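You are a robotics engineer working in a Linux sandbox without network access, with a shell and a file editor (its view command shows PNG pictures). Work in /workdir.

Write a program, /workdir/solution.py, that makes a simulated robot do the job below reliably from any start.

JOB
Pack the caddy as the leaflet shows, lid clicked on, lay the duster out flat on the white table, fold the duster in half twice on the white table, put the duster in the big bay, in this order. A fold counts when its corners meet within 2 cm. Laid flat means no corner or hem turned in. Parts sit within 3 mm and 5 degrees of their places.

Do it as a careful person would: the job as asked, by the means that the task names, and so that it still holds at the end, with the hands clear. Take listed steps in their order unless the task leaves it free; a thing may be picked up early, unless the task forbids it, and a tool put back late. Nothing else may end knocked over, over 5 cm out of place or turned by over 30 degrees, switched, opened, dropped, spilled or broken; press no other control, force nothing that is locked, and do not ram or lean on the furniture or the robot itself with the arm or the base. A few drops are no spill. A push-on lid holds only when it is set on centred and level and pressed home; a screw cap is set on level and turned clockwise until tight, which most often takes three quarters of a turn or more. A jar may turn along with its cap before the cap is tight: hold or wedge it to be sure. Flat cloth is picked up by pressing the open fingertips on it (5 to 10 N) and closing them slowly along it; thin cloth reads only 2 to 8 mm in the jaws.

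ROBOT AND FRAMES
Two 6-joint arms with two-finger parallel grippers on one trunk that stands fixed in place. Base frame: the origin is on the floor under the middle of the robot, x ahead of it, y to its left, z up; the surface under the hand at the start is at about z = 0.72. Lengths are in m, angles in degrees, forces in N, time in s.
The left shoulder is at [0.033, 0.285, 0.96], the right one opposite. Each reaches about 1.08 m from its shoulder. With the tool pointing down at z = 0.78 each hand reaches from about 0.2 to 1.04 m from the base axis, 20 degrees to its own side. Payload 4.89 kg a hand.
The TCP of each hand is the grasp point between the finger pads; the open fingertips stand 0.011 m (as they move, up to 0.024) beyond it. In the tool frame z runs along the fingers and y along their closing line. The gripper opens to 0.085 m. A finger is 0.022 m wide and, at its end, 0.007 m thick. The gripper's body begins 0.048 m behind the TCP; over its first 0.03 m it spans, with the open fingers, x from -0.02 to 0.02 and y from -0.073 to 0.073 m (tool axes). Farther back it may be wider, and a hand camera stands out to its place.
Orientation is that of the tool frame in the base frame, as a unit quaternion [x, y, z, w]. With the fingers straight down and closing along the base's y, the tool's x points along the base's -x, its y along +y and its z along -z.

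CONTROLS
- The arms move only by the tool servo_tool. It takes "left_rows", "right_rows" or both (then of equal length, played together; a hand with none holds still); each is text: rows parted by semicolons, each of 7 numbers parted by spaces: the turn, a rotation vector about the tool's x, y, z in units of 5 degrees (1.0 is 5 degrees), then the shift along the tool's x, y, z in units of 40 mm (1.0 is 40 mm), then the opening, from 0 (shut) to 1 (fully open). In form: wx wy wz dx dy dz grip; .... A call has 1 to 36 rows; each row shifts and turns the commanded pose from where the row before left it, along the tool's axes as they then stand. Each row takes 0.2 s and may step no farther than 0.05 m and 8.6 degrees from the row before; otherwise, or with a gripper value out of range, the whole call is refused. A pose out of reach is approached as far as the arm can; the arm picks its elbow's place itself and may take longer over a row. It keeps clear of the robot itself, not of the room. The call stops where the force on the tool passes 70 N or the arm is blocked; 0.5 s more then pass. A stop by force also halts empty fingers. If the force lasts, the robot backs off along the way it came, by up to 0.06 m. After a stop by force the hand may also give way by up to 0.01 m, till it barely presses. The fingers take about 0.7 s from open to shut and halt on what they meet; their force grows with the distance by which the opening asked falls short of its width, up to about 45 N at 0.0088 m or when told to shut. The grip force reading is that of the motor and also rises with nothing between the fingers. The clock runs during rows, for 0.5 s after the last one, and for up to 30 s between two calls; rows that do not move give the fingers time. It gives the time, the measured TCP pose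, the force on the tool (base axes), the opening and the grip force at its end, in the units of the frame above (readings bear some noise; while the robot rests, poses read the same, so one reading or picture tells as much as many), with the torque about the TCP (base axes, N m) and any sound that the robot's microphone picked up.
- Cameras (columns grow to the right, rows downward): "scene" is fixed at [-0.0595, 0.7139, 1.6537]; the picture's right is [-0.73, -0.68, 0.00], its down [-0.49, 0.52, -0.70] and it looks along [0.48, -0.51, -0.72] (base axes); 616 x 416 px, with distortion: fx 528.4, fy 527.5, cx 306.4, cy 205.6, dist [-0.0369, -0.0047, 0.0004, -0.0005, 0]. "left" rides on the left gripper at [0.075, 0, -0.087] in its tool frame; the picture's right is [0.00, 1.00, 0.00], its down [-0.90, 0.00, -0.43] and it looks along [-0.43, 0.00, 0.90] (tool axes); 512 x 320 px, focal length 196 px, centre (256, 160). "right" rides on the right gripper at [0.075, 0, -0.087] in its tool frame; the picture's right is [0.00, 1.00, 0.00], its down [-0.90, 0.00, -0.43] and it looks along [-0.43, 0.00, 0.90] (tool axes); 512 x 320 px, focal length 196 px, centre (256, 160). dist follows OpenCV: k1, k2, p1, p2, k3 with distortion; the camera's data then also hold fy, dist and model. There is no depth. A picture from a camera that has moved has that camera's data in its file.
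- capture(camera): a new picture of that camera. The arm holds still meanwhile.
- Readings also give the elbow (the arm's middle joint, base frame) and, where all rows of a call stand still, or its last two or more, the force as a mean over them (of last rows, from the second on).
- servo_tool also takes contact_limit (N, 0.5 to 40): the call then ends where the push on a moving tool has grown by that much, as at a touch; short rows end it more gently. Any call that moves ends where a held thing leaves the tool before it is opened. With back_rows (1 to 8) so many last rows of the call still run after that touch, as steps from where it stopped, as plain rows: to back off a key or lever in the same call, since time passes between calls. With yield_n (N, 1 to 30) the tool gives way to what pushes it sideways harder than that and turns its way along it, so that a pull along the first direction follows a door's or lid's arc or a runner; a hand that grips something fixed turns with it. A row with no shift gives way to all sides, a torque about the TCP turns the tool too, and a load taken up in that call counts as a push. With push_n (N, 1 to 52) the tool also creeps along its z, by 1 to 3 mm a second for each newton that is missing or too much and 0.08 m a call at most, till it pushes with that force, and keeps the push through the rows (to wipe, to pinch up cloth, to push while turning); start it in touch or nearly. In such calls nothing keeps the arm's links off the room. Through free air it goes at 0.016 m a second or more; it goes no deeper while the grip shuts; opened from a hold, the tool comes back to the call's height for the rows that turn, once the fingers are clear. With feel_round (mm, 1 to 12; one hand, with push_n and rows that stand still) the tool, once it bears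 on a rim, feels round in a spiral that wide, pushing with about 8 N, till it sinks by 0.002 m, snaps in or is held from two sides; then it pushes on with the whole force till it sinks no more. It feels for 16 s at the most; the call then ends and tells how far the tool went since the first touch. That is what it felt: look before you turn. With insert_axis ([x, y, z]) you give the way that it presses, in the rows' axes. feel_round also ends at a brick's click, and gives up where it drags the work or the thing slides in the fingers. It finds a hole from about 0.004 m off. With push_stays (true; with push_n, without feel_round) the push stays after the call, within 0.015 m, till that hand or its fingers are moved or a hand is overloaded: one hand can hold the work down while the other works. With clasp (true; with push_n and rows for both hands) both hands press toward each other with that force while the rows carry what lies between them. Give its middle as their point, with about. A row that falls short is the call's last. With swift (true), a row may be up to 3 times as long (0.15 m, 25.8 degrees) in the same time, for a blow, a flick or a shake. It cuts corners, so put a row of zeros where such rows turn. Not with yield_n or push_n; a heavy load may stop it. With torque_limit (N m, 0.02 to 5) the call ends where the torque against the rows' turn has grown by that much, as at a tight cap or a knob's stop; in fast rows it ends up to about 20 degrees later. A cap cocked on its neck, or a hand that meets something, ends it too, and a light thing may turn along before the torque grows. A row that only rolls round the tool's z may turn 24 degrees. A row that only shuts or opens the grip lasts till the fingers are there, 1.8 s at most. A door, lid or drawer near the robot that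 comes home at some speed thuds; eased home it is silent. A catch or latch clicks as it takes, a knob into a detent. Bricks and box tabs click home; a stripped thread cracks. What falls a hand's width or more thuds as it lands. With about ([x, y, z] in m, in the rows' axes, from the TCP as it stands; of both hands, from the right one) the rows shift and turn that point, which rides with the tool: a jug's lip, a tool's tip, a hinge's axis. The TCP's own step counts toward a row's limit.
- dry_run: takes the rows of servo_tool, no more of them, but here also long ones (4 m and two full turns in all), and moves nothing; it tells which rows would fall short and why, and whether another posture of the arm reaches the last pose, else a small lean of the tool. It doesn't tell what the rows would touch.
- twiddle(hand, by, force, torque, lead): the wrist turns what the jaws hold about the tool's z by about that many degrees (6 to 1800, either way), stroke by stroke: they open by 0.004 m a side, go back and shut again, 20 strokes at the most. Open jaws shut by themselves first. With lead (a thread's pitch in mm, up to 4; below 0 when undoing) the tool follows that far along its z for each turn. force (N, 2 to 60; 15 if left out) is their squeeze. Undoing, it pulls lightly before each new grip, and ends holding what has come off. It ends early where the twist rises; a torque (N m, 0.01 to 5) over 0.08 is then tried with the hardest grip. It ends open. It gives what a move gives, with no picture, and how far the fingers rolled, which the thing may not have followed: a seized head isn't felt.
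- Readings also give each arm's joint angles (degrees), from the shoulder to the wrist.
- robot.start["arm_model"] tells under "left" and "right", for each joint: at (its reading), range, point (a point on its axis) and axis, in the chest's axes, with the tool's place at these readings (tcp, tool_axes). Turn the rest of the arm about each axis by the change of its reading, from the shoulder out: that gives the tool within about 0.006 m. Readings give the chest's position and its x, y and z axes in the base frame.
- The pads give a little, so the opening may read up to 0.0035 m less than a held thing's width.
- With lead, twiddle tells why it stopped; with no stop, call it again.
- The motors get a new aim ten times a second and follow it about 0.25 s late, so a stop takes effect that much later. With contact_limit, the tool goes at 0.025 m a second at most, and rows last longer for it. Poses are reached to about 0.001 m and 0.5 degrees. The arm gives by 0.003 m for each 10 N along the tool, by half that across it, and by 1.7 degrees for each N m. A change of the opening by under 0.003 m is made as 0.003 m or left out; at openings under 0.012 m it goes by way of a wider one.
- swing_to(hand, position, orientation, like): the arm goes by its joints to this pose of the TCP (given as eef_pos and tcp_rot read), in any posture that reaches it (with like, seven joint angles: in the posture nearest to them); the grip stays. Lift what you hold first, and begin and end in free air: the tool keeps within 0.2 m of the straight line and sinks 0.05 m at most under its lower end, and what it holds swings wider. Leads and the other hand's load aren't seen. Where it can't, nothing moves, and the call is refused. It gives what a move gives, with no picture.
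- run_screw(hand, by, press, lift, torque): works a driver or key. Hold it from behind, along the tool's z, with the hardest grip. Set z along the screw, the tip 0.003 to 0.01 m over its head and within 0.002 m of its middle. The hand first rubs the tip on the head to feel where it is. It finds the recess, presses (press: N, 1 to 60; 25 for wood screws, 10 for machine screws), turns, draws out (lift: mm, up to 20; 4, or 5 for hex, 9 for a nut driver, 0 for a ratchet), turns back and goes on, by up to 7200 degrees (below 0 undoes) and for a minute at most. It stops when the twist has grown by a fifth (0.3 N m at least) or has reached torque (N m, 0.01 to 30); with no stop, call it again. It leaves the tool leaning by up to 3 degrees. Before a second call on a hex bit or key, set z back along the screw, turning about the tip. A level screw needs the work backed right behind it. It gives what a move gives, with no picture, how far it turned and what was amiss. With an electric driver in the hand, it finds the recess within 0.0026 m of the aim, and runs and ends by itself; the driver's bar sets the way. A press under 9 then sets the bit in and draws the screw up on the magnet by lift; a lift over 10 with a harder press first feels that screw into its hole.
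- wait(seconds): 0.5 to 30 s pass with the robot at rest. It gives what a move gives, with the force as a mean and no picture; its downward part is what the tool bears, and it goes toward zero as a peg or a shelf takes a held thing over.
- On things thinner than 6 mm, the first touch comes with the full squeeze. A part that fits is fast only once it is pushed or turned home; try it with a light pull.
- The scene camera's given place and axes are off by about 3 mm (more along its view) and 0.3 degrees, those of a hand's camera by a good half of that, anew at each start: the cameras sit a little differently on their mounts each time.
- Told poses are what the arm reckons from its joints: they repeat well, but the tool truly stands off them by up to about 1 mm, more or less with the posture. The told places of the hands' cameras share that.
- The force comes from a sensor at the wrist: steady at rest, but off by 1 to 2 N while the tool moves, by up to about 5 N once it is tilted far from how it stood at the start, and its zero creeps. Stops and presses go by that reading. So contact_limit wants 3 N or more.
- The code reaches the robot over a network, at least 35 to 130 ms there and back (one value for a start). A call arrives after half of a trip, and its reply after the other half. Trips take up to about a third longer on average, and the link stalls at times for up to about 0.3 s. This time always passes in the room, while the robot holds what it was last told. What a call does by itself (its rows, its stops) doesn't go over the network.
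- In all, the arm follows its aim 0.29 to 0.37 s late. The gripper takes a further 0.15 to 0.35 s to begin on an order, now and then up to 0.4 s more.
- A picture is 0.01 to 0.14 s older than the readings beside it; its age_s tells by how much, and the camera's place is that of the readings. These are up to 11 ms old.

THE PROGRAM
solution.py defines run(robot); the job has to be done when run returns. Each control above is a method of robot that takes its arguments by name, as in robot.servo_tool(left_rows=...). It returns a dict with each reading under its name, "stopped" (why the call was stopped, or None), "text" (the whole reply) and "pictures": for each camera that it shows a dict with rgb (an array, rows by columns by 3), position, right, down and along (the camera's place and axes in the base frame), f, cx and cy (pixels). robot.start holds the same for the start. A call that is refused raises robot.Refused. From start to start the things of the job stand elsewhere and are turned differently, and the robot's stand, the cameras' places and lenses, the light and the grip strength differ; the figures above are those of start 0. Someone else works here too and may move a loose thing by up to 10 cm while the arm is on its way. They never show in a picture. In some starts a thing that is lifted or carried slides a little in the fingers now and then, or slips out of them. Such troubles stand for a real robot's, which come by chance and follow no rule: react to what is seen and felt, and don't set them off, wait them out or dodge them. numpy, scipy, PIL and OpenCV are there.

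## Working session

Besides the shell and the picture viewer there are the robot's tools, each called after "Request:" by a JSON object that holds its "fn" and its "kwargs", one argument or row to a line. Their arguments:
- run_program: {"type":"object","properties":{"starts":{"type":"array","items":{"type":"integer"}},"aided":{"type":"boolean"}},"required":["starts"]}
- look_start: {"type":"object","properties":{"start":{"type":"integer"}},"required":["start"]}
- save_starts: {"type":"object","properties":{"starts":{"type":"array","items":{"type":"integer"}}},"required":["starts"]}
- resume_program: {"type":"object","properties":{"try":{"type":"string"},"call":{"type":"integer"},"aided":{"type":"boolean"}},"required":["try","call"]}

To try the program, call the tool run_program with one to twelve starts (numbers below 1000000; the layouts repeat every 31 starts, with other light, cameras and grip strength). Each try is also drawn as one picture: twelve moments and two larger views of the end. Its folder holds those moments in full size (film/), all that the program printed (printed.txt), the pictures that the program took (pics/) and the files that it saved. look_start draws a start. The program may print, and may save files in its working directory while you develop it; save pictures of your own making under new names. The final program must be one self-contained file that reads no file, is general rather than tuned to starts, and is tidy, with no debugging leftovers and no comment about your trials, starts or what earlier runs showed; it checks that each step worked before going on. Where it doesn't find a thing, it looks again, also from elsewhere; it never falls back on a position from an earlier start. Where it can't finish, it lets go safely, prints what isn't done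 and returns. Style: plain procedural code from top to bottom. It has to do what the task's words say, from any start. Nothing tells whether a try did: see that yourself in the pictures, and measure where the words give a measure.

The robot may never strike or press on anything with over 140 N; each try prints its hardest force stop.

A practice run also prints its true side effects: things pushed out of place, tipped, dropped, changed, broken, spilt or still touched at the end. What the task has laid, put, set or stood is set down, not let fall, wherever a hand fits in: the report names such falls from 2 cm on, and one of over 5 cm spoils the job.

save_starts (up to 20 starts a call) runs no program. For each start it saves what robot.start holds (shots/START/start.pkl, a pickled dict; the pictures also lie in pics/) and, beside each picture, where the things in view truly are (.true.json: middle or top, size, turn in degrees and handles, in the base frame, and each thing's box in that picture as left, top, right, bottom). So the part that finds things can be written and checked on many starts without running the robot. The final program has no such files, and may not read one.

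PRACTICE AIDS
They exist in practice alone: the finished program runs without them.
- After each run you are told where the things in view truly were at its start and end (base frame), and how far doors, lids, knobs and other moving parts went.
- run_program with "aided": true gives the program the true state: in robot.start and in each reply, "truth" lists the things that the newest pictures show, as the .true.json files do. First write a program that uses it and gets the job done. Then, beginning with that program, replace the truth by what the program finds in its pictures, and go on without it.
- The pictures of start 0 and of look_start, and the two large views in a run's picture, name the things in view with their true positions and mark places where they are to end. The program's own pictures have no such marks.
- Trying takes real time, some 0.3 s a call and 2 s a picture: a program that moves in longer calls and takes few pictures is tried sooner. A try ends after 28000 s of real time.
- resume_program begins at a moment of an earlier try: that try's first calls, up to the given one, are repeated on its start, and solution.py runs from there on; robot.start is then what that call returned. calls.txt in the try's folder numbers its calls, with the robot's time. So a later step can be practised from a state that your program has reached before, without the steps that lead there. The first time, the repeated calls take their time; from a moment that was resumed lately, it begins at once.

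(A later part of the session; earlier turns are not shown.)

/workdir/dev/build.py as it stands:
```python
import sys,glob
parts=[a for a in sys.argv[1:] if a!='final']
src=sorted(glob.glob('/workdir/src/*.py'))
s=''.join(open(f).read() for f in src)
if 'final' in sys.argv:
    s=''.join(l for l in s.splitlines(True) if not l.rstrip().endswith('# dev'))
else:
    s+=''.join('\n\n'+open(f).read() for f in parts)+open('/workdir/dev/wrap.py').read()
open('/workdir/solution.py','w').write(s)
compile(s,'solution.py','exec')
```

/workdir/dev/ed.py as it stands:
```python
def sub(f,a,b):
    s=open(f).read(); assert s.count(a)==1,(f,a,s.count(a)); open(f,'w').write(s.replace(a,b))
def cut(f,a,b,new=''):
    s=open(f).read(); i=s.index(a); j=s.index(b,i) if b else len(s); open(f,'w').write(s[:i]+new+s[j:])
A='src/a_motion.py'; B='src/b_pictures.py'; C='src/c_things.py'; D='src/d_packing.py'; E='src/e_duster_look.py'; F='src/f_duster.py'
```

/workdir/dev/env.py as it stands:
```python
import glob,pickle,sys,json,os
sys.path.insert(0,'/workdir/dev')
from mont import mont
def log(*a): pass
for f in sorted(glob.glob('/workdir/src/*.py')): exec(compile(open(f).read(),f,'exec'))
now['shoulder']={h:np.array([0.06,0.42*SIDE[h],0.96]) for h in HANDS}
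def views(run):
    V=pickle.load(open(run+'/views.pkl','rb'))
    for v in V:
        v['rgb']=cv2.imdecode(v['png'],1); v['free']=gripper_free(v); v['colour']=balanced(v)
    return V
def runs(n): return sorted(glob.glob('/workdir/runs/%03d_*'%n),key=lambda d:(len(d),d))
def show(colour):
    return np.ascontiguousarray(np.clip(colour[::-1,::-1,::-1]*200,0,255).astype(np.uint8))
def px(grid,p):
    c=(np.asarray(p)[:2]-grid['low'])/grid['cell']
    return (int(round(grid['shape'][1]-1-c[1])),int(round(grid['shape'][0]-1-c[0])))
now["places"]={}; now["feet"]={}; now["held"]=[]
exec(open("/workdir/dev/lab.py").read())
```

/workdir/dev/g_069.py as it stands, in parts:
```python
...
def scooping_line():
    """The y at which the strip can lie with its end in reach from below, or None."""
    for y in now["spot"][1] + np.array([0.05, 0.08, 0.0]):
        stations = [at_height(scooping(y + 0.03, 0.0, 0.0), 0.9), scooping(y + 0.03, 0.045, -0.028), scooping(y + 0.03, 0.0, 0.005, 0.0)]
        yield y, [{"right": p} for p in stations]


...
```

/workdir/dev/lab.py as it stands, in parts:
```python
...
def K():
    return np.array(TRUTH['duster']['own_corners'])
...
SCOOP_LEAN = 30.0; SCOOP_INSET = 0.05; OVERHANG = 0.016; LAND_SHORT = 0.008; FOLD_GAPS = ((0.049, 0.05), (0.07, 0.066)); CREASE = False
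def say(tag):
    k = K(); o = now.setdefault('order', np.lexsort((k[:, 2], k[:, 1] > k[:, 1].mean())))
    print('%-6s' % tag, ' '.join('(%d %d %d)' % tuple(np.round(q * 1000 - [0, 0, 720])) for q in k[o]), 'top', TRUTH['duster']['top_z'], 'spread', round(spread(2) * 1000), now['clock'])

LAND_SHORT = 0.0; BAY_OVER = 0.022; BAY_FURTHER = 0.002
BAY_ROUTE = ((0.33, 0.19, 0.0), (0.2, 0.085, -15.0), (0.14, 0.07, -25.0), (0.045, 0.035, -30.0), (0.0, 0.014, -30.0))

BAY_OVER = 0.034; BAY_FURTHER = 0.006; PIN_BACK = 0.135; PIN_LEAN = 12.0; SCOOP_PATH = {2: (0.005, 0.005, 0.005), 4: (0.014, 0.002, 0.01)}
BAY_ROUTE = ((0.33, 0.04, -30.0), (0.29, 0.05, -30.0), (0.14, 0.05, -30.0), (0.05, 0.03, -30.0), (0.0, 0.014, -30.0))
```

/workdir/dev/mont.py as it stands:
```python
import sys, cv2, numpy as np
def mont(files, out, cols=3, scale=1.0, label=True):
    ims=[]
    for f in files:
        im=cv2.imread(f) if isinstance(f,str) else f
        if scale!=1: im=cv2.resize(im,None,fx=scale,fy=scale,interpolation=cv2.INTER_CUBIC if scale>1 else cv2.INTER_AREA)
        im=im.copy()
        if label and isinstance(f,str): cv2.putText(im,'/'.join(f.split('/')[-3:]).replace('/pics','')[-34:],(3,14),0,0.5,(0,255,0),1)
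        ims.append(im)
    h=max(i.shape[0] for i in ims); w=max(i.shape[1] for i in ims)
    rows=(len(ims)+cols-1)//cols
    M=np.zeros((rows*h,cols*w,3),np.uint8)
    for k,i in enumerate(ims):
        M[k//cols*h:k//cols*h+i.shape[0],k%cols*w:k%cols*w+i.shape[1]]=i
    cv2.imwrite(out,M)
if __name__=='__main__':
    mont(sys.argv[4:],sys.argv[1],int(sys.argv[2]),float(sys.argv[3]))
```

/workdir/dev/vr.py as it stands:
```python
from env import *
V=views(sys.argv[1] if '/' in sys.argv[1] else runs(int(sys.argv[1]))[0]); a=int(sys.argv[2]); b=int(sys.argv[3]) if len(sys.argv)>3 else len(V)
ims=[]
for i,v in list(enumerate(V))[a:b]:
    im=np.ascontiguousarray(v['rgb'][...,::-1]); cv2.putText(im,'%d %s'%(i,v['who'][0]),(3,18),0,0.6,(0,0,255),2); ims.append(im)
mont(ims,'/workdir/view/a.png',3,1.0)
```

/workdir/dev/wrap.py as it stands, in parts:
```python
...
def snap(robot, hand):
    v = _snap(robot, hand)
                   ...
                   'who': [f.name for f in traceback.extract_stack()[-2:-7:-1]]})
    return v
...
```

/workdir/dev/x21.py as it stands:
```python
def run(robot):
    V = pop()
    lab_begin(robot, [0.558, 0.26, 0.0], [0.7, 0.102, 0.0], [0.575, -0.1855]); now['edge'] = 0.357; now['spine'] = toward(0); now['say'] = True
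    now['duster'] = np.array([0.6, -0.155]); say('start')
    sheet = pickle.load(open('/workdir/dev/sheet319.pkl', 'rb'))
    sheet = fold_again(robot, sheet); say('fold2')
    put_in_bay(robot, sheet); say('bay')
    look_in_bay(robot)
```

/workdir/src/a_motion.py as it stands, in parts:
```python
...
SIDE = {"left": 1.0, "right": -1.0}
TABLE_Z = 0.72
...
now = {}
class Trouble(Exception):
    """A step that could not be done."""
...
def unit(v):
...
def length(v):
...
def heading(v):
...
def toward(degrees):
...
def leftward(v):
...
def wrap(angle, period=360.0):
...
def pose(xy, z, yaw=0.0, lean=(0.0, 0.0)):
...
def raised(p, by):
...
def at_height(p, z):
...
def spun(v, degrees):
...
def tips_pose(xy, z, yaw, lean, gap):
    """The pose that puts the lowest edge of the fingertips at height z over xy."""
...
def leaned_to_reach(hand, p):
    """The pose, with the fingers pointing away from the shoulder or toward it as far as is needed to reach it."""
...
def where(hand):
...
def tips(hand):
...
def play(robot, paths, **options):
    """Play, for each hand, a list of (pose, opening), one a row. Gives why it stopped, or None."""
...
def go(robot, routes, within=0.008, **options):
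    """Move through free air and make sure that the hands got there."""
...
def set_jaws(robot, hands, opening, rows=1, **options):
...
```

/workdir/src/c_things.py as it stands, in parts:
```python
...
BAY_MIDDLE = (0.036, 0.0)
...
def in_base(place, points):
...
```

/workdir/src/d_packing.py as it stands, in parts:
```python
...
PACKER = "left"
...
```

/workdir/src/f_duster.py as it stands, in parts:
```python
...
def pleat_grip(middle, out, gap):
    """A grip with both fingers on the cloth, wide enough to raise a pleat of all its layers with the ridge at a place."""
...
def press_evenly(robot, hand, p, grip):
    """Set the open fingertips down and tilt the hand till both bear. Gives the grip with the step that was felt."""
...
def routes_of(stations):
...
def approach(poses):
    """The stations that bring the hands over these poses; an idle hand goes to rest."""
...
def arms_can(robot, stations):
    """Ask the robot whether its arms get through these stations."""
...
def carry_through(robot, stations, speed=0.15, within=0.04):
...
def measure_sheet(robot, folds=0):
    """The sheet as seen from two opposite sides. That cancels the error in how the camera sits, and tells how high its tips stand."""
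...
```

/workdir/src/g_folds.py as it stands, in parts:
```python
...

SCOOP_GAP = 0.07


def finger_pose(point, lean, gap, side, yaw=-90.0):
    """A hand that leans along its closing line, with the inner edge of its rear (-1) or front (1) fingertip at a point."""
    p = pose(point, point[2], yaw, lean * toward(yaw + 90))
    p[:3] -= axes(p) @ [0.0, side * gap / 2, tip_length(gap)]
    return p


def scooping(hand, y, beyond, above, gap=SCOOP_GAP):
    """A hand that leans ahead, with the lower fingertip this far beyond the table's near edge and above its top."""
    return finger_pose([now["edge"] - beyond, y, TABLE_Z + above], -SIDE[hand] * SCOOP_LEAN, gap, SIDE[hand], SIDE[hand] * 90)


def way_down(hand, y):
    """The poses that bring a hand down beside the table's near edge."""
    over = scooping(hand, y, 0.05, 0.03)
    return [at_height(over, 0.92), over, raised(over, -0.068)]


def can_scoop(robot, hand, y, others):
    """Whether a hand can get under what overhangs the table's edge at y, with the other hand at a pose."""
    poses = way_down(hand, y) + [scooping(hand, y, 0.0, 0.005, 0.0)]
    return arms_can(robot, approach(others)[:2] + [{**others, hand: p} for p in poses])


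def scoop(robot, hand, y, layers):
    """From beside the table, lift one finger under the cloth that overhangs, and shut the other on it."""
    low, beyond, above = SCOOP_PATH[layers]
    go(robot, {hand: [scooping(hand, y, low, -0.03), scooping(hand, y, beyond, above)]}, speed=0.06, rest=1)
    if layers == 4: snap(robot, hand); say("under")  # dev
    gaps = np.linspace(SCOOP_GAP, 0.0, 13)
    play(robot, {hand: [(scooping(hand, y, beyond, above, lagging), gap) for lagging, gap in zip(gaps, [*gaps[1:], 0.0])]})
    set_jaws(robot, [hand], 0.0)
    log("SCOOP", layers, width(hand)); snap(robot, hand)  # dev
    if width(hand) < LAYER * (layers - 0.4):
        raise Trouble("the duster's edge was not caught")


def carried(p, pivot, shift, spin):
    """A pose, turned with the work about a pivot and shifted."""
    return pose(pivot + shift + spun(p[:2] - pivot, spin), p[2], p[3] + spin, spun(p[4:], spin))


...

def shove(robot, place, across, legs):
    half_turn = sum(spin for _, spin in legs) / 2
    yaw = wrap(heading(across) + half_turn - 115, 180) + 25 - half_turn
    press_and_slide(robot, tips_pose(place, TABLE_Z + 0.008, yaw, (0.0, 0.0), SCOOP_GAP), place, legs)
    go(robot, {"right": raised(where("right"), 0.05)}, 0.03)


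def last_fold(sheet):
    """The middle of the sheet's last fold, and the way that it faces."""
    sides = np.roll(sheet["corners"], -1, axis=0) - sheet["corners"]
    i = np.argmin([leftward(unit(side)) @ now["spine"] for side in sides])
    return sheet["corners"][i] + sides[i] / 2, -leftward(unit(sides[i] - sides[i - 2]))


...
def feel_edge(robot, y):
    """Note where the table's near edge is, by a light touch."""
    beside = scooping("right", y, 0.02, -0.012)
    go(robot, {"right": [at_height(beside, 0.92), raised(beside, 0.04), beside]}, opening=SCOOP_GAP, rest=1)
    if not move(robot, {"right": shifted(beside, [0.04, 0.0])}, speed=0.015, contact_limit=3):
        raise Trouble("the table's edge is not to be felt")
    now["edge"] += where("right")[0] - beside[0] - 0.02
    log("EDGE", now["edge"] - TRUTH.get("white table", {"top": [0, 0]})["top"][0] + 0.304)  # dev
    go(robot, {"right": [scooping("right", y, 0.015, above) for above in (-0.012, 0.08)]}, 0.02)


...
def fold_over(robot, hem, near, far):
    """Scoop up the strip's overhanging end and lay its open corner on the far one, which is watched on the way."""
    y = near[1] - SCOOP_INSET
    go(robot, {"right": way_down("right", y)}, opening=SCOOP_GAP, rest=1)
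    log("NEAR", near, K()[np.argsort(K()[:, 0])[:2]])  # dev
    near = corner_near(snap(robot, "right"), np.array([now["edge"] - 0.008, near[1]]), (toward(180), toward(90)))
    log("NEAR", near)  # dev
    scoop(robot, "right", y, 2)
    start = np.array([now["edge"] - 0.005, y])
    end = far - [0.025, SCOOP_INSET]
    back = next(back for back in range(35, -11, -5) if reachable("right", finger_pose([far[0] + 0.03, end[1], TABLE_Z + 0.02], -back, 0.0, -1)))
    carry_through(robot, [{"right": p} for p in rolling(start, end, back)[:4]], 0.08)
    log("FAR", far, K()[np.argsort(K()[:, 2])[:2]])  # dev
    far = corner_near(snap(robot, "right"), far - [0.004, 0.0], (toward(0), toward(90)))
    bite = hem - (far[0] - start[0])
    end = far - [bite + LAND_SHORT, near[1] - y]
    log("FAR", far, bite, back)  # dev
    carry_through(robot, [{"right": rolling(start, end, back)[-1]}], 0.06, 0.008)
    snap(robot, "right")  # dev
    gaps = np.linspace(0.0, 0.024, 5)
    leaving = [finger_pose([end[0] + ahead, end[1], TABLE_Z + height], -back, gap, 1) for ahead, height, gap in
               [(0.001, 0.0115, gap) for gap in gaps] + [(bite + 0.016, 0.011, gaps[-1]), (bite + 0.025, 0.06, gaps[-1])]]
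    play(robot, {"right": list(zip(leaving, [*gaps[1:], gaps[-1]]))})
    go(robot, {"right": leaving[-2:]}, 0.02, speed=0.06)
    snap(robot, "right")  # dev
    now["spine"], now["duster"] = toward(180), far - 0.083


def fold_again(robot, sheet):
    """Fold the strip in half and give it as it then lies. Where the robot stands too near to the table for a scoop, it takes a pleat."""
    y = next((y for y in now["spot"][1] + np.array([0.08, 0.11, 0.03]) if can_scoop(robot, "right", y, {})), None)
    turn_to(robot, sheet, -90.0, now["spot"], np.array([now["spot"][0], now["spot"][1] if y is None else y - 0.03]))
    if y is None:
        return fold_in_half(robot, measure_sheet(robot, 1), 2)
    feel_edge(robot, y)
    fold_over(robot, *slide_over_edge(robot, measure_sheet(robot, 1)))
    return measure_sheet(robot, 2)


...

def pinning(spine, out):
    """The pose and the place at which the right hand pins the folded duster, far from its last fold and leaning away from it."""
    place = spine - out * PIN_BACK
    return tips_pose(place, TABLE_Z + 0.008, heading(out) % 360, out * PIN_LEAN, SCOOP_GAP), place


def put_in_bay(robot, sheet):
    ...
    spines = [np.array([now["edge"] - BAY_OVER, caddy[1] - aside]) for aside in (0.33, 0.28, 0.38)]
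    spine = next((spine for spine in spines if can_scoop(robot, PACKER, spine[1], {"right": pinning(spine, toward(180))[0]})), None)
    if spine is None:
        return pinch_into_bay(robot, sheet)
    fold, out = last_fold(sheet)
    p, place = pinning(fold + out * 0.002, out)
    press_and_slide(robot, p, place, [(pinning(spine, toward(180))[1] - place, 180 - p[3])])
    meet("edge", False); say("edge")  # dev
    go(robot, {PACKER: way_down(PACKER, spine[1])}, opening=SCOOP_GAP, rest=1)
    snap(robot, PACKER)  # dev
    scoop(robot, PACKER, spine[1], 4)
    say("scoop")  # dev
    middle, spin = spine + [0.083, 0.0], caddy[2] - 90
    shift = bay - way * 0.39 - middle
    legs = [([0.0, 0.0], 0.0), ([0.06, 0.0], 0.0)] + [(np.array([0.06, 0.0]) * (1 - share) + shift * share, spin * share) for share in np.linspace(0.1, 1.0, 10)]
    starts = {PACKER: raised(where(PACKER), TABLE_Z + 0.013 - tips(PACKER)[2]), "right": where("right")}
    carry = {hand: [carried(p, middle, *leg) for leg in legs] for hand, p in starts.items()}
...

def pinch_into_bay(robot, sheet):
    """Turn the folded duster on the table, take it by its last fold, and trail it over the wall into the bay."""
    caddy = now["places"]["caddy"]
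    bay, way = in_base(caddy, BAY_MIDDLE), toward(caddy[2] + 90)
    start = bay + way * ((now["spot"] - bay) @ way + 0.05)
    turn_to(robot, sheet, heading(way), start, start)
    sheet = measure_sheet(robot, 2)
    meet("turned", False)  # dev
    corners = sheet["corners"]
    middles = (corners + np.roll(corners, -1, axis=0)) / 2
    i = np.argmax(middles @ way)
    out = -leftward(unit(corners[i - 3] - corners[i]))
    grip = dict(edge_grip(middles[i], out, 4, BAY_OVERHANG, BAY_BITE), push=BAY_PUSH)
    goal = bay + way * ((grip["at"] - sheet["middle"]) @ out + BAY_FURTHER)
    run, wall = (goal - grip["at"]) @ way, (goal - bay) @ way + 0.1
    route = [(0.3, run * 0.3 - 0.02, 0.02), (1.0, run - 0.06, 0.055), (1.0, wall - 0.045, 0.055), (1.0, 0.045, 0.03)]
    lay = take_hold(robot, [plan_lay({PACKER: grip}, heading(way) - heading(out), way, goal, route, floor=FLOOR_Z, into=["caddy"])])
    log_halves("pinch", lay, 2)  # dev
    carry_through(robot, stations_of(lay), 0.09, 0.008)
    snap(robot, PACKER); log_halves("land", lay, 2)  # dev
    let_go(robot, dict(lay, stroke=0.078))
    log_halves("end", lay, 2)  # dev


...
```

View /workdir/view/a.png

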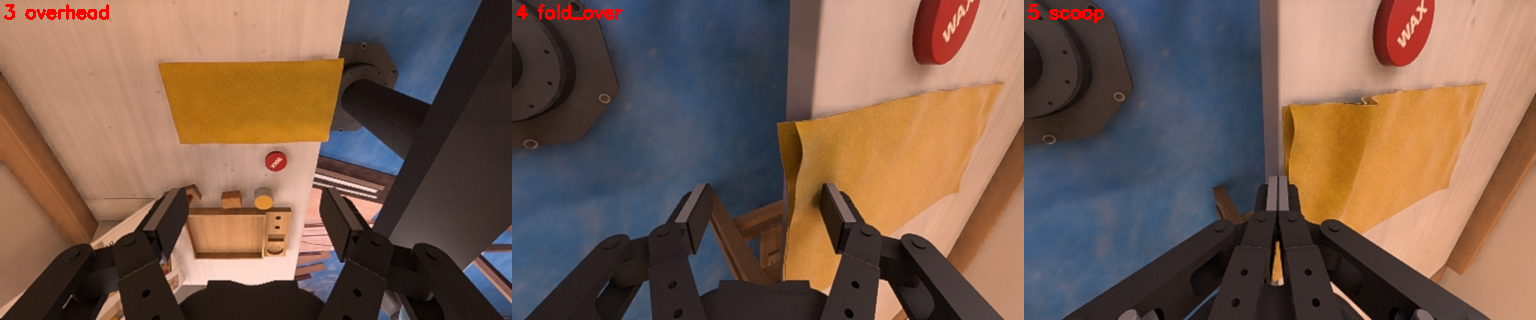

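```bash
cd /workdir; python3 - <<'E'
import sys; sys.path.insert(0,'dev')
from ed import *
G='src/g_folds.py'
sub(G,'SCOOP_GAP = 0.07\n','''SHOVE_GAP = 0.07
SCOOP_GAP = {"right": 0.07, "left": 0.084}
SCOOP_PATH = {"right": [(0.04, -0.028), (0.005, -0.028), (0.005, 0.005)],
              "left": [(0.05, -0.024), (0.023, -0.024), (0.019, -0.007), (0.005, 0.007)]}
''')
sub(G,'def scooping(hand, y, beyond, above, gap=SCOOP_GAP):','def scooping(hand, y, beyond, above, gap=None):')
sub(G,'''    return finger_pose([now["edge"] - beyond, y, TABLE_Z + above], -SIDE''','''    gap = SCOOP_GAP[hand] if gap is None else gap
    return finger_pose([now["edge"] - beyond, y, TABLE_Z + above], -SIDE''')
sub(G,'''    over = scooping(hand, y, 0.05, 0.03)
    return [at_height(over, 0.92), over, raised(over, -0.068)]
''','''    beside = scooping(hand, y, *SCOOP_PATH[hand][0])
    return [at_height(beside, 0.92), raised(beside, 0.05), beside]
''')
cut(G,'    low, beyond, above = SCOOP_PATH','    set_jaws(robot, [hand], 0.0)','''    go(robot, {hand: [scooping(hand, y, *station) for station in SCOOP_PATH[hand][1:]]}, speed=0.06, rest=1)
    if layers == 4: snap(robot, hand); say("under")  # dev
    gaps = np.linspace(SCOOP_GAP[hand], 0.0, 13)
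    play(robot, {hand: [(scooping(hand, y, *SCOOP_PATH[hand][-1], lagging), gap) for lagging, gap in zip(gaps, [*gaps[1:], 0.0])]})
''')
s=open(G).read()
s=s.replace('way_down("right", y)}, opening=SCOOP_GAP,','way_down("right", y)}, opening=SCOOP_GAP["right"],').replace('spine[1])}, opening=SCOOP_GAP,','spine[1])}, opening=SCOOP_GAP[PACKER],').replace('beside]}, opening=SCOOP_GAP,','beside]}, opening=SCOOP_GAP["right"],')
s=s.replace('SCOOP_GAP)','SHOVE_GAP)')
open(G,'w').write(s)
sub('dev/lab.py','; SCOOP_PATH = {2: (0.005, 0.005, 0.005), 4: (0.014, 0.002, 0.01)}','')
E
grep -n "SCOOP_GAP\|SHOVE_GAP" src/g_folds.py | cut -c1-150; python3 dev/build.py dev/lab.py dev/x21.py; echo "LAND_SHORT=0.0" > dev/queue.txt
```

```text
7:SHOVE_GAP = 0.07
8:SCOOP_GAP = {"right": 0.07, "left": 0.084}
22:    gap = SCOOP_GAP[hand] if gap is None else gap
42:    gaps = np.linspace(SCOOP_GAP[hand], 0.0, 13)
57:    go(robot, routes_of(approach({"right": p})), 0.02, opening=SHOVE_GAP)
58:    press_evenly(robot, "right", p, dict(pleat_grip(place, toward(p[3] + 90), SHOVE_GAP), push=6))
61:        path = [(carried(where("right"), tips("right")[:2], np.array(shift) * share, spin * share), SHOVE_GAP) for share in shares]
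68:    press_and_slide(robot, tips_pose(place, TABLE_Z + 0.008, yaw, (0.0, 0.0), SHOVE_GAP), place, legs)
90:    go(robot, {"right": [at_height(beside, 0.92), raised(beside, 0.04), beside]}, opening=SCOOP_GAP["right"], rest=1)
139:    go(robot, {"right": way_down("right", y)}, opening=SCOOP_GAP["right"], rest=1)
180:    return tips_pose(place, TABLE_Z + 0.008, heading(out) % 360, out * PIN_LEAN, SHOVE_GAP), place
195:    go(robot, {PACKER: way_down(PACKER, spine[1])}, opening=SCOOP_GAP[PACKER], rest=1)
```

Request:
{"fn": "resume_program", "kwargs": {
  "try": "057_start319",
  "call": 145,
  "aided": true
}}

```text
start 319: the program ran to its end; ended at 418 s after 66 calls; force stops 0; side effects: none; picture: runs/072_start319/film.png
truly, at the start (base frame, m): little wax tin middle [0.486, 0.102, 0.736], turned -165.0 degrees; cork block middle [0.57, 0.108, 0.735], turned -82.0 degrees; dark filler stick middle [0.724, 0.11, 0.755], turned -72.0 degrees; wax brush middle [0.676, 0.094, 0.767], turned -72.0 degrees; red wax lid middle [0.455, -0.005, 0.725], turned 49.0 degrees; duster middle [0.515, -0.21, 0.745], its own corners [[0.58, -0.203, 0.721], [0.567, -0.315, 0.721], [0.559, -0.193, 0.783], [0.431, -0.117, 0.721]], 23% lying open; white table top [0.667, -0.01, 0.72], turned -90.0 degrees; big bay top [0.594, 0.26, 0.725], turned -90.0 degrees; caddy leaflet middle [0.873, 0.328, 0.853], turned -89.0 degrees; polishing caddy middle [0.558, 0.26, 0.734], turned -90.0 degrees; brush holder middle [0.7, 0.102, 0.73], turned -72.0 degrees
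truly, at the end (base frame, m): little wax tin middle [0.486, 0.102, 0.736], turned -165.0 degrees; cork block middle [0.57, 0.136, 0.735], turned -90.0 degrees; dark filler stick middle [0.724, 0.11, 0.755], turned -72.0 degrees; wax brush middle [0.676, 0.094, 0.767], turned -72.0 degrees; red wax lid middle [0.431, 0.025, 0.725], turned 0.0 degrees; duster middle [0.579, 0.252, 0.73], its own corners [[0.668, 0.198, 0.733], [0.663, 0.166, 0.728], [0.664, 0.165, 0.727], [0.668, 0.202, 0.737]], 27% lying open; white table top [0.667, -0.01, 0.72], turned -90.0 degrees; big bay top [0.594, 0.26, 0.725], turned -90.0 degrees; polishing caddy middle [0.558, 0.26, 0.734], turned -90.0 degrees; brush holder middle [0.7, 0.102, 0.73], turned -72.0 degrees; caddy leaflet middle [0.873, 0.328, 0.853], turned -89.0 degrees; corner cap middle [0.438, -0.825, 0.739], turned -90.0 degrees; upright divider middle [0.603, -0.825, 0.768], turned -90.0 degrees; corner cap middle [0.438, -0.867, 0.739], turned -90.0 degrees
LAND_SHORT=0.0
start  (521 -322 1) (523 -326 1) (521 12 1) (522 11 2) top 0.728 spread 338 275.0
fold2  (675 -48 7) (672 -48 10) (675 -48 1) (677 -49 1) top 0.734 spread 10 364.3
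edge   (483 12 8) (480 10 15) (496 10 1) (498 9 1) top 0.74 spread 23 377.6
under  (483 13 8) (480 10 15) (495 10 1) (497 9 1) top 0.748 spread 22 384.9
scoop  (480 10 6) (475 6 18) (495 9 1) (497 8 1) top 0.752 spread 28 389.2
ferry  (677 -190 6) (671 -191 18) (676 -203 1) (675 -206 1) top 0.751 spread 23 395.0
land   (668 198 13) (668 203 17) (664 165 7) (663 166 8) top 0.759 spread 39 405.3
bay    (668 198 13) (668 202 17) (664 165 7) (663 166 8) top 0.746 spread 39 409.5
```

```bash
cd /workdir; tail -42 runs/072_start319/log.txt | grep -v capture | cut -c1-230; cd dev; python3 vr.py 72 10
```

```text
#43 368.7 press_and_slide<put_in_bay   L17[0.4494 0.4496 1.0802|0.3 0.2 -0.3] F[-0.3, 0.7, -0.4] w0.0703 T[-0.08, -0.05, -0.02] R17[0.6498 -0.1269 0.7962|-178.8 -12.1 -0.1] F[0.5, -0.7, -0.2] w0.0700 T[0.08, 0.1, -0.01]
   K [[675, -48, 727], [677, -49, 721], [675, -48, 721], [672, -48, 730]]
#44 370.1 press_evenly<press_and_slide   R3[0.6494 -0.1274 0.7458|-178.8 -12.1 -0.1] F[0.3, -0.5, 0.3] w0.0700 T[0.04, 0.05, 0.03]
   K [[675, -48, 727], [677, -49, 721], [675, -48, 721], [672, -48, 730]]
#45 372.0 press_evenly<press_and_slide<put_in_bay {'push_n': 6, 'push_stays': True}  R6[0.6473 -0.1283 0.7399|-178.8 -11.8 -0.2] F[0.1, -0.5, 5.5] w0.0703 T[-0.08, 0.11, 0.01]
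   K [[675, -48, 728], [677, -49, 721], [675, -48, 721], [672, -48, 730]]
SHARE right 0.0703 0.0001 0.7956 [-0.2, 0.0, 5.2]
#46 373.3 press_evenly<press_and_slide<put_in_bay {'push_n': 6, 'push_stays': True}  R3[0.6473 -0.1282 0.7399|-178.8 -11.9 -0.2] F[-0.2, -0.9, 5.6] w0.0703 T[-0.02, 0.08, 0.0]
   K [[675, -48, 728], [677, -49, 721], [675, -48, 721], [672, -48, 730]]
SHARE right 0.0703 0.0001 0.6298 [-0.5, -0.4, 5.3]
#47 377.6 press_and_slide<put_in_bay {'push_n': 6, 'push_stays': True}  R18[0.4617 -0.0705 0.7404|-180.0 -11.6 -0.1] F[0.7, -0.7, 0.0] w0.0700 T[0.07, 0.09, 0.0]
   K [[483, 12, 728], [498, 9, 721], [496, 10, 721], [480, 10, 735]]
MEET edge [2, 8, 15, 17, 21, 23] z[8, 1, 1, 15] 0.27 0.74
#48 382.5 put_in_bay   L21[0.3366 -0.0692 0.7265|89.9 29.7 -0.1] F[0.1, 0.5, -0.4] w0.0843
   K [[483, 13, 728], [497, 9, 721], [495, 10, 721], [480, 10, 735]]
#50 384.9 scoop<put_in_bay   L8[0.3844 -0.0705 0.7577|89.8 30.0 0.3] F[-0.7, 0.2, -1.8] w0.0843
   K [[483, 13, 728], [497, 9, 721], [495, 10, 721], [480, 10, 735]]
#52 388.3 scoop<put_in_bay   L13[0.3456 -0.0701 0.7508|90.1 31.0 -0.5] F[11.4, 2.4, 3.8] w0.0039
   K [[480, 10, 726], [497, 8, 721], [495, 9, 721], [475, 6, 738]]
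#53 389.2 set_jaws<scoop<put_in_bay   L1[0.3457 -0.0701 0.7509|90.1 31.0 -0.5] F[11.1, 2.5, 3.9] w0.0039
   K [[480, 10, 726], [497, 8, 721], [495, 9, 721], [475, 6, 738]]
SCOOP 4 0.0039
#55 395.0 put_in_bay   L25[0.5901 -0.0694 0.7502|0.5 -1.3 -31.4] F[0.9, -2.9, 9.9] w0.0031 R25[0.5926 -0.1792 0.7394|90.5 -0.4 12.2] F[-1.9, 5.0, 3.0] w0.0700
   K [[677, -190, 726], [675, -206, 721], [676, -203, 721], [671, -191, 738]]
#57 398.8 put_in_bay   R15[0.4473 -0.5706 1.0785|-0.5 0.5 -0.0] F[0.7, -0.5, -0.5] w0.0700
   K [[677, -186, 730], [674, -209, 721], [675, -205, 721], [667, -189, 741]]
#58 405.3 carry_through<put_in_bay   L29[0.5957 0.3290 0.7570|0.0 -0.1 -30.1] F[1.2, -0.4, 10.3] w0.0031
   K [[668, 198, 733], [663, 166, 728], [664, 165, 727], [668, 203, 737]]
#60 407.1 put_in_bay   L5[0.5931 0.3168 0.7574|-0.1 -0.0 -29.4] F[1.3, 2.0, 2.4] w0.0241
   K [[668, 198, 733], [663, 166, 728], [664, 165, 727], [668, 202, 737]]
#61 409.5 put_in_bay   L8[0.5942 0.3506 0.8209|-0.1 0.2 -29.9] F[1.3, 1.3, 1.6] w0.0241
   K [[668, 198, 733], [663, 166, 728], [664, 165, 727], [668, 202, 737]]
#63 414.2 overhead<look_in_bay   L20[0.5943 0.2459 0.9366|-90.2 -0.2 -2.1] F[-0.5, 1.6, 0.3] w0.0851 R20[0.4498 -0.5711 1.0797|-0.5 0.0 0.3] F[0.5, -0.2, -0.4] w0.0851
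#65 418.0 overhead<look_in_bay   L15[0.6087 0.2602 0.9353|0.2 1.9 0.1] F[-0.7, 0.8, -0.9] w0.0851 R15[0.4506 -0.5704 1.0798|0.1 -0.1 -0.3] F[0.6, -0.7, -0.4] w0.0851
```

View /workdir/view/a.png

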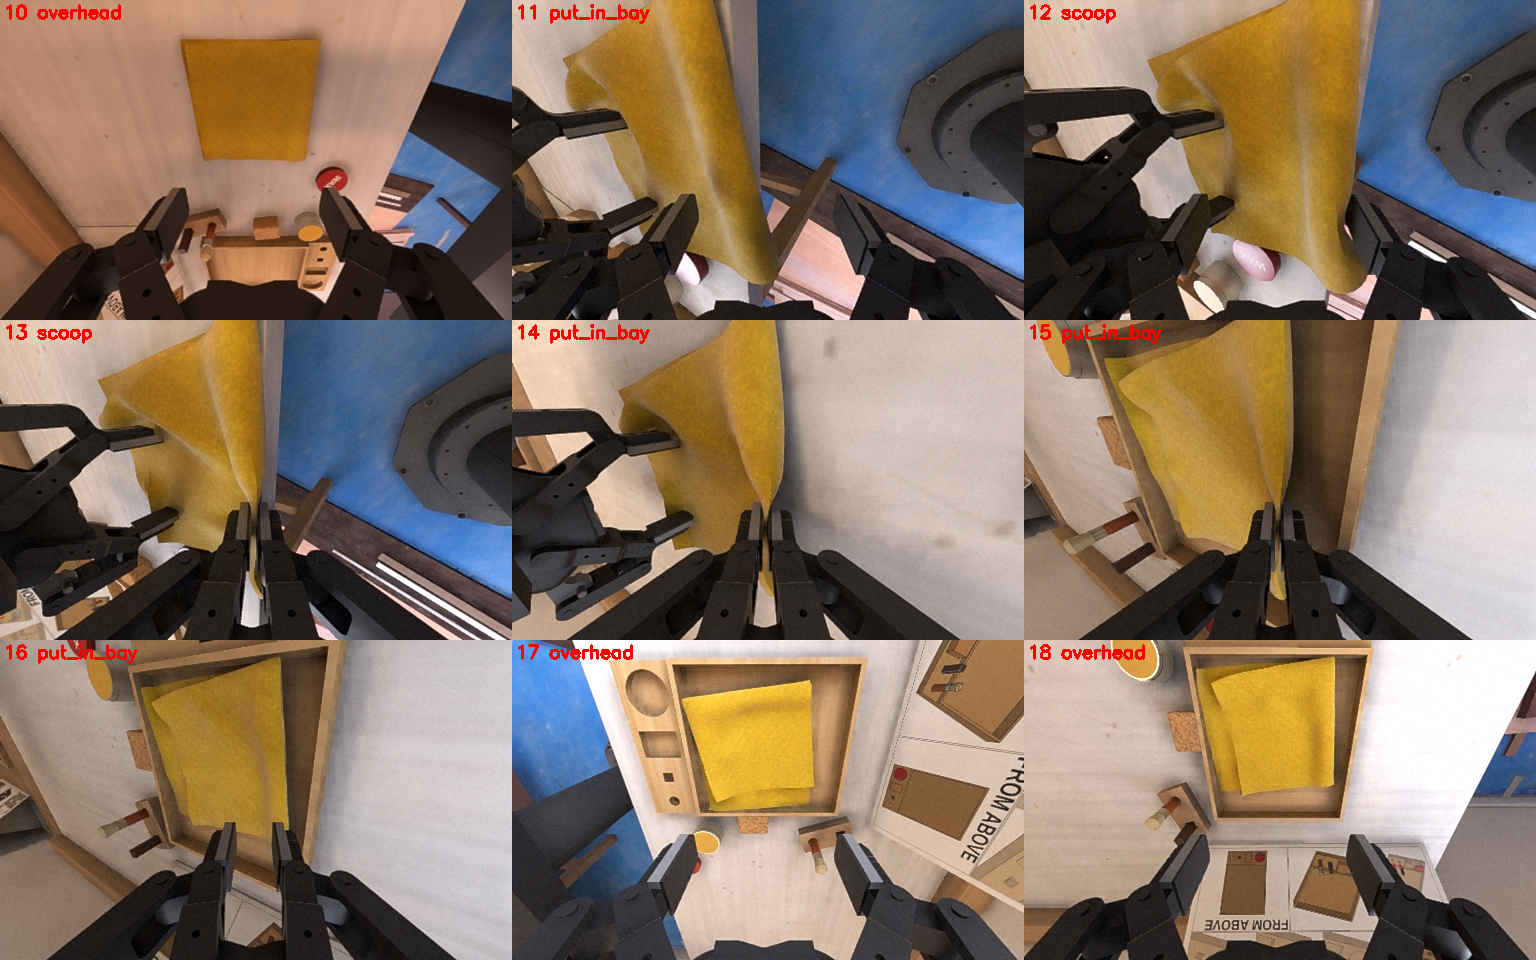

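```bash
cd /workdir/dev; cat > t.py <<'E'
from env import *
ims=[]
for n in (43,44,45,46,49,50):
    for r in runs(n):
        L=open(r+'/log.txt').read()
        m=[l for l in L.splitlines() if l.startswith('MEET')]
        if not any('bay' in l for l in m): continue
        V=views(r); v=V[-1]
        cand=[x for x in V if x['hand']=='left']
        if not cand: continue
        v=cand[-1]
        im=np.ascontiguousarray(v['rgb'][...,::-1]); cv2.putText(im,r[14:]+' '+v['who'][0],(3,18),0,0.6,(0,0,255),2); ims.append(im)
        print(r[14:], [l[5:48] for l in m[-2:]])
mont(ims[:15],'/workdir/view/a.png',3,0.9)
E
python3 t.py; grep -n "def put_in_bay" -A32 f_049.py | cut -c1-190
```

```text
043_start155 ['bay [8, 14, 16, 17, 18, 23] z[7, 22, 16, 7]']
044_start155 ['bay [3, 11, 12, 13, 23, 25] z[23, 34, 33, 1']
045_start155 ['bay [11, 81, 87, 139, 210, 212] z[7, 11, 8,']
046_start155 ['bay [3, 6, 13, 13, 13, 14] z[8, 17, 17, 7] ']
049_start248 ['fold2 [8, 19, 32, 36, 44, 49] z[3, 6, 2, 1]', 'bay [4, 26, 28, 31, 52, 53] z[7, 8, 8, 7] 0']
049_start250 ['fold2 [13, 17, 25, 26, 30, 37] z[1, 3, 6, 1', 'bay [19, 26, 30, 31, 40, 49] z[7, 7, 18, 6]']
049_start252 ['fold2 [4, 5, 5, 9, 10, 13] z[1, 3, 4, 5] 0.', 'bay [5, 10, 11, 14, 16, 25] z[15, 12, 16, 1']
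049_start253 ['fold2 [7, 7, 7, 74, 74, 76] z[7, 3, 13, 10]', 'bay [6, 21, 21, 84, 101, 104] z[11, 8, 14, ']
049_start254 ['fold2 [5, 7, 11, 24, 27, 31] z[1, 6, 5, 12]', 'bay [4, 7, 9, 22, 23, 29] z[7, 8, 7, 20] 0.']
049_start257 ['fold2 [6, 9, 10, 15, 16, 21] z[2, 1, 2, 14]', 'bay [3, 13, 14, 27, 28, 29] z[8, 10, 10, 16']
049_start258 ['fold2 [3, 9, 11, 11, 11, 12] z[6, 8, 1, 7] ', 'bay [7, 10, 10, 14, 14, 20] z[8, 10, 7, 7] ']
049_start259 ['fold2 [12, 23, 35, 39, 40, 45] z[1, 1, 5, 2', 'bay [19, 44, 50, 175, 212, 223] z[28, 6, 18']
049_start260 ['fold2 [5, 9, 11, 15, 22, 23] z[1, 2, 1, 1] ', 'bay [16, 25, 26, 164, 171, 183] z[7, 7, 17,']
559:def put_in_bay(robot, sheet):
560-    """Take the folded duster by its four corners and draw it down into the bay."""
561-    caddy, corners, lays = now["places"]["caddy"], sheet["corners"], []
562-    i = np.argmax(corners @ sum(now["open sides"]))
563-    tip, side = corners[i], min((corners[i - 1], corners[i - 3]), key=lambda corner: abs((corner - corners[i]) @ now["open sides"][1]))
564-    square = np.sign(leftward(side - tip) @ (tip - sheet["middle"])) * leftward(unit(side - tip))
565-    if BAY_INSET:
566-        grip = edge_grip(tip + unit(side - tip) * BAY_INSET, square, 2, bite=0.05)
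567-    else:
568-        grip = edge_grip(tip, unit(tip - sheet["middle"]), 2, bite=BAY_BITE)
569-    hang = np.linalg.norm(corners - grip["at"], axis=1).max()
570-    for angle in (0, 90, 180, 270):
571-        spin = caddy[2] + angle - heading(square)
572-        offset = spun(grip["at"] - sheet["middle"], spin)
573-        route = [(0.0, 0.0, hang + 0.03), (0.5, hang / 2, hang + 0.07), (1.0, hang + 0.015, hang + 0.06),
574-                 (1.0, hang + 0.01, hang + 0.01), (1.0, hang / 2 + 0.01, hang * 0.55)]
575-        if offset[0] > 0:  # the hand comes in from the near side, away from the leaflet
576-            lays.append(plan_lay({PACKER: grip}, spin, unit(offset), in_base(caddy, BAY_MIDDLE) + offset, route, floor=FLOOR_Z, into=["caddy"], stroke=0.078))
577-    lay = take_hold(robot, lays)
578-    carry_through(robot, [{PACKER: raised(shifted(where(PACKER), -grip["out"] * 0.03), 0.04)}], 0.1)
579-    left_behind(robot, PACKER, grip)
580-    carry_through(robot, stations_of(lay)[:3])
581-    snap(robot, PACKER)  # dev
582-    carry_through(robot, stations_of(lay)[3:], 0.1, 0.008)
583-    let_go(robot, lay)
584-    look_over(robot, in_base(caddy, BAY_MIDDLE), 0.42)
```

View /workdir/view/a.png

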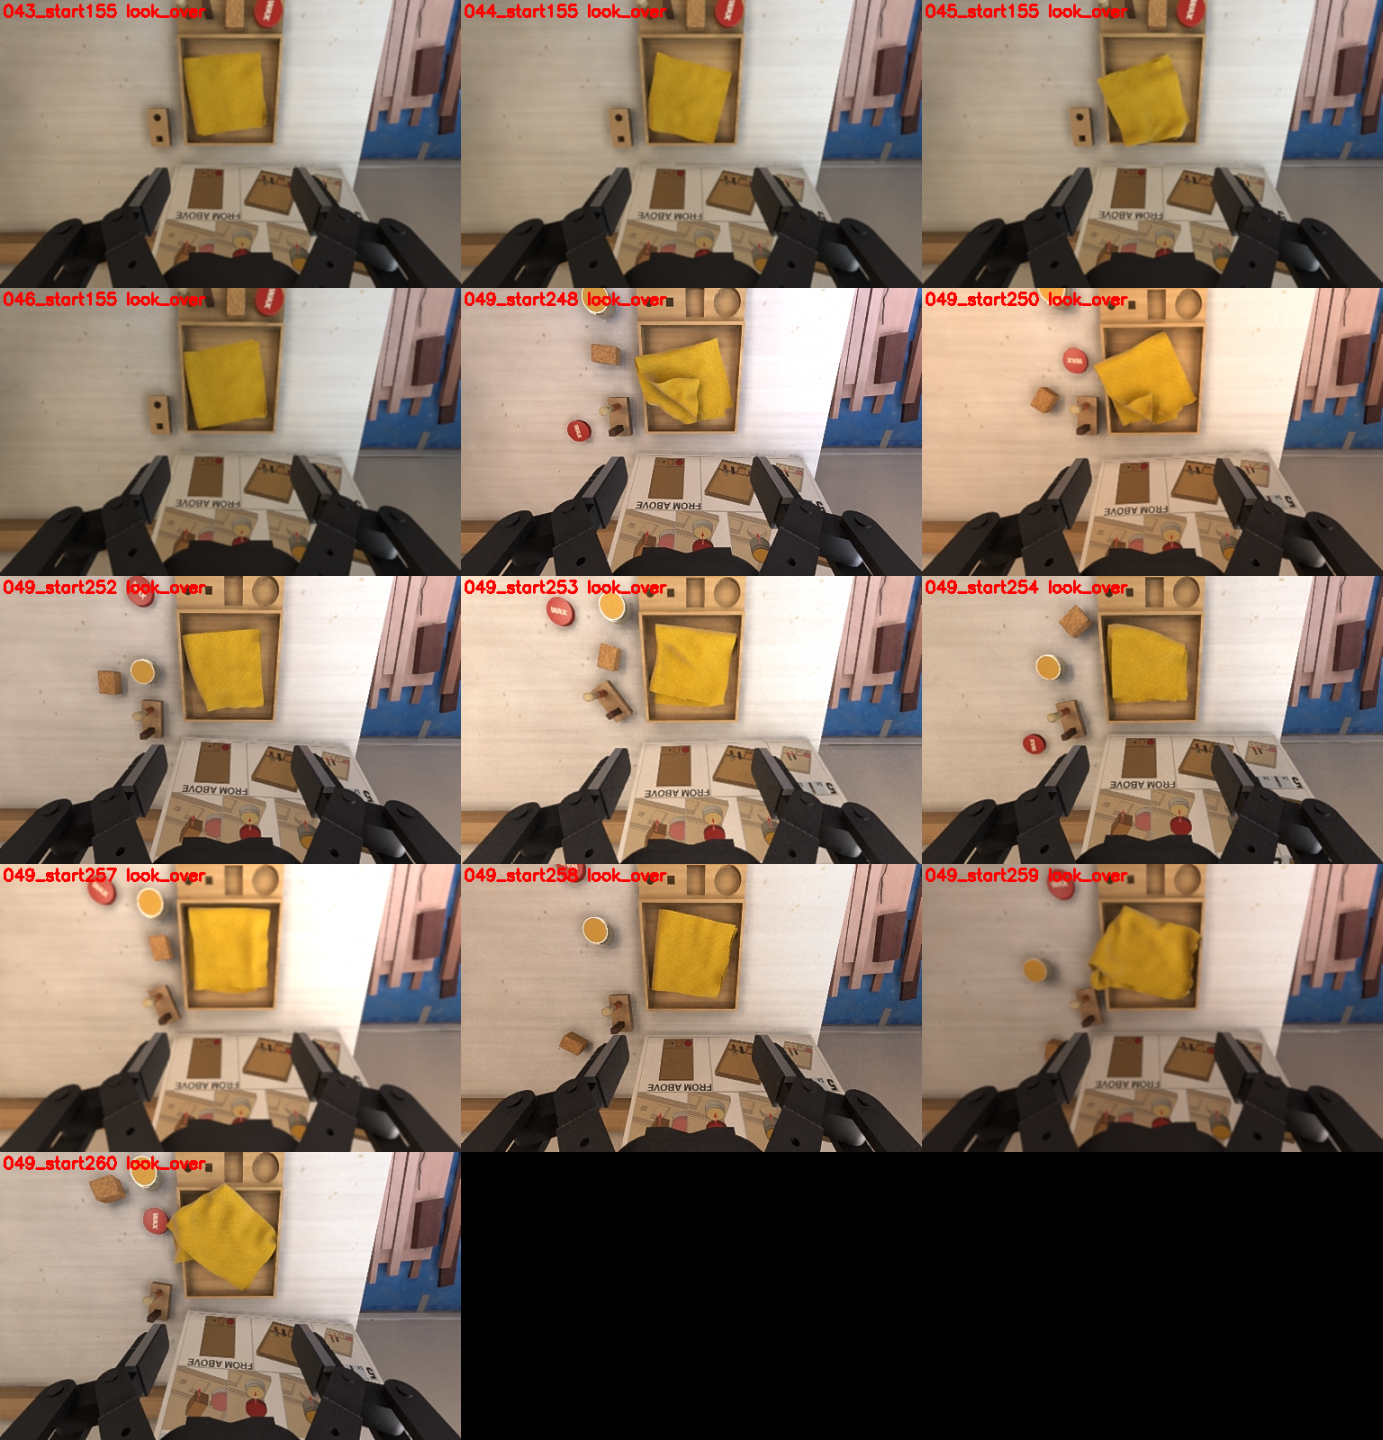

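```bash
cd /workdir; cp src/g_folds.py dev/g_072.py
python3 - <<'E'
import sys; sys.path.insert(0,'dev')
from ed import *
G='src/g_folds.py'
cut(G,'SHOVE_GAP = 0.07','def finger_pose','''SCOOP_GAP = 0.07
SCOOP_PATH = [(0.04, -0.028), (0.005, -0.028), (0.005, 0.005)]


''')
s=open(G).read()
s=s.replace('SHOVE_GAP','SCOOP_GAP').replace('SCOOP_PATH[hand]','SCOOP_PATH').replace('SCOOP_GAP["right"]','SCOOP_GAP').replace('SCOOP_GAP[PACKER]','SCOOP_GAP')
s=s.replace('    gap = SCOOP_GAP[hand] if gap is None else gap\n','').replace('above, gap=None','above, gap=SCOOP_GAP').replace('SCOOP_GAP[hand]','SCOOP_GAP')
open(G,'w').write(s)
cut(G,'def can_scoop','def scoop(','''def scooping_line(robot, hand, choices):
    """The first y of these at which a hand can get under what overhangs the table's edge, or None."""
    routes = ((y, way_down(hand, y) + [scooping(hand, y, 0.0, 0.005, 0.0)]) for y in choices)
    return next((y for y, route in routes if arms_can(robot, approach({})[:2] + [{hand: p} for p in route])), None)


''')
sub(G,'''next((y for y in now["spot"][1] + np.array([0.08, 0.11, 0.03]) if can_scoop(robot, "right", y, {})), None)''','''scooping_line(robot, "right", now["spot"][1] + np.array([0.08, 0.11, 0.03]))''')
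cut(G,'def carried','def last_fold','''def shove(robot, place, across, legs):
    """Press two fingertips on the folded duster, either side of a place, and slide it over the table by these shifts and turns."""
    half_turn = sum(spin for _, spin in legs) / 2
    p = tips_pose(place, TABLE_Z + 0.008, wrap(heading(across) + half_turn - 115, 180) + 25 - half_turn, (0.0, 0.0), SCOOP_GAP)
    go(robot, routes_of(approach({"right": p})), 0.02, opening=SCOOP_GAP)
    press_evenly(robot, "right", p, dict(pleat_grip(place, across, SCOOP_GAP), push=6))
    for shift, spin in legs:
        shares = np.linspace(0.0, 1.0, math.ceil(max(length(shift) / 0.012, abs(spin) / 6)) + 2)[1:]
        play(robot, {"right": [(where("right") + pose(shift, 0.0, spin) * share, SCOOP_GAP) for share in shares]}, push_n=6, push_stays=True)
    go(robot, {"right": raised(where("right"), 0.05)}, 0.03)


''')
cut(G,'def pinning','def pinch_into_bay','''def corner_over_edge(robot, sheet, y):
    """Turn the folded duster till its four corners point at the robot, and slide them over the table's edge. Gives their y."""
    out = spun(now["spine"], -135.0)
    for _ in range(3):
        i = np.argmax(sheet["corners"] @ out)
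        out = unit(unit(sheet["corners"][i] - sheet["corners"][i - 1]) + unit(sheet["corners"][i] - sheet["corners"][i - 3]))
        spin, reach = wrap(180 - heading(out)), (sheet["corners"][i] - sheet["middle"]) @ out + 0.003
        now["duster"] = np.array([now["edge"] - CORNER_OVERHANG + reach, y])
        shift = now["duster"] - sheet["middle"]
        log("CORNER", spin, shift, sheet["corners"][i], K().mean(0))  # dev
        if abs(spin) < 8 and abs(shift[0]) < 0.004 and abs(shift[1]) < 0.02:
            return sheet["corners"][i, 1]
        shove(robot, sheet["middle"], leftward(out), [(np.zeros(2), spin * 1.04), (shift, 0.0)])
        say("edge")  # dev
        sheet, out = measure_sheet(robot, 2), toward(180)
    raise Trouble("the duster would not lie at the table's edge")


def put_in_bay(robot, sheet):
    """Scoop the folded duster up by its four corners, and draw it down across the bay from corner to corner."""
    caddy = now["places"]["caddy"]
    bay, yaw = in_base(caddy, BAY_MIDDLE), caddy[2] + 45
    y = scooping_line(robot, PACKER, caddy[1] - np.array([0.35, 0.3, 0.4]))
    if y is None:
        return pinch_into_bay(robot, sheet)
    y = corner_over_edge(robot, sheet, y)
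    go(robot, routes_of(approach({})[:2]), 0.03)
    go(robot, {PACKER: way_down(PACKER, y)}, opening=SCOOP_GAP, rest=1)
    snap(robot, PACKER); say("ready")  # dev
    scoop(robot, PACKER, y, 4)
    say("scoop")  # dev
    way, held = toward(yaw + 90), tips(PACKER)[:2]
    goal = bay + way * BAY_REACH
    stations = [finger_pose([*held, TABLE_Z + height], lean, 0.0, 1, 90.0) for height, lean in ((0.04, -SCOOP_LEAN), (0.27, 0.0))]
    stations += [finger_pose([*(goal - way * back), TABLE_Z + height], lean, 0.0, 1, yaw) for back, height, lean in BAY_ROUTE]
    stations = [leaned_to_reach(PACKER, p) for p in stations]
    carry_through(robot, [{PACKER: p} for p in stations[:3]], 0.1)
    say("hang"); snap(robot, PACKER)  # dev
    carry_through(robot, [{PACKER: p} for p in stations[3:]], 0.08, 0.008)
    say("land"); snap(robot, PACKER)  # dev
    gaps = np.linspace(0.0, 0.028, 5)
    leaving = [finger_pose([*goal, TABLE_Z + BAY_ROUTE[-1][1]], BAY_ROUTE[-1][2], gap, 1, yaw) for gap in gaps]
    play(robot, {PACKER: list(zip(leaving, [*gaps[1:], gaps[-1]]))})
    go(robot, {PACKER: [leaving[-1] + [*way * ahead, up, 0, 0, 0] for ahead, up in ((0.022, 0.008), (0.045, 0.06))]}, 0.02, speed=0.06)
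    snap(robot, PACKER)  # dev


''')
s=open('dev/lab.py').read()
s=s[:s.index('LAND_SHORT = 0.0; BAY_OVER')]+'''LAND_SHORT = 0.0; CORNER_OVERHANG = 0.027; BAY_REACH = 0.092
BAY_ROUTE = ((0.24, 0.27, 0.0), (0.235, 0.235, 0.0), (0.13, 0.125, -15.0), (0.045, 0.04, -30.0), (0.0, 0.02, -30.0))
'''
open('dev/lab.py','w').write(s)
E
python3 dev/build.py dev/lab.py dev/x21.py; echo "LAND_SHORT=0.0" > dev/queue.txt
```

```text
(no output)
```

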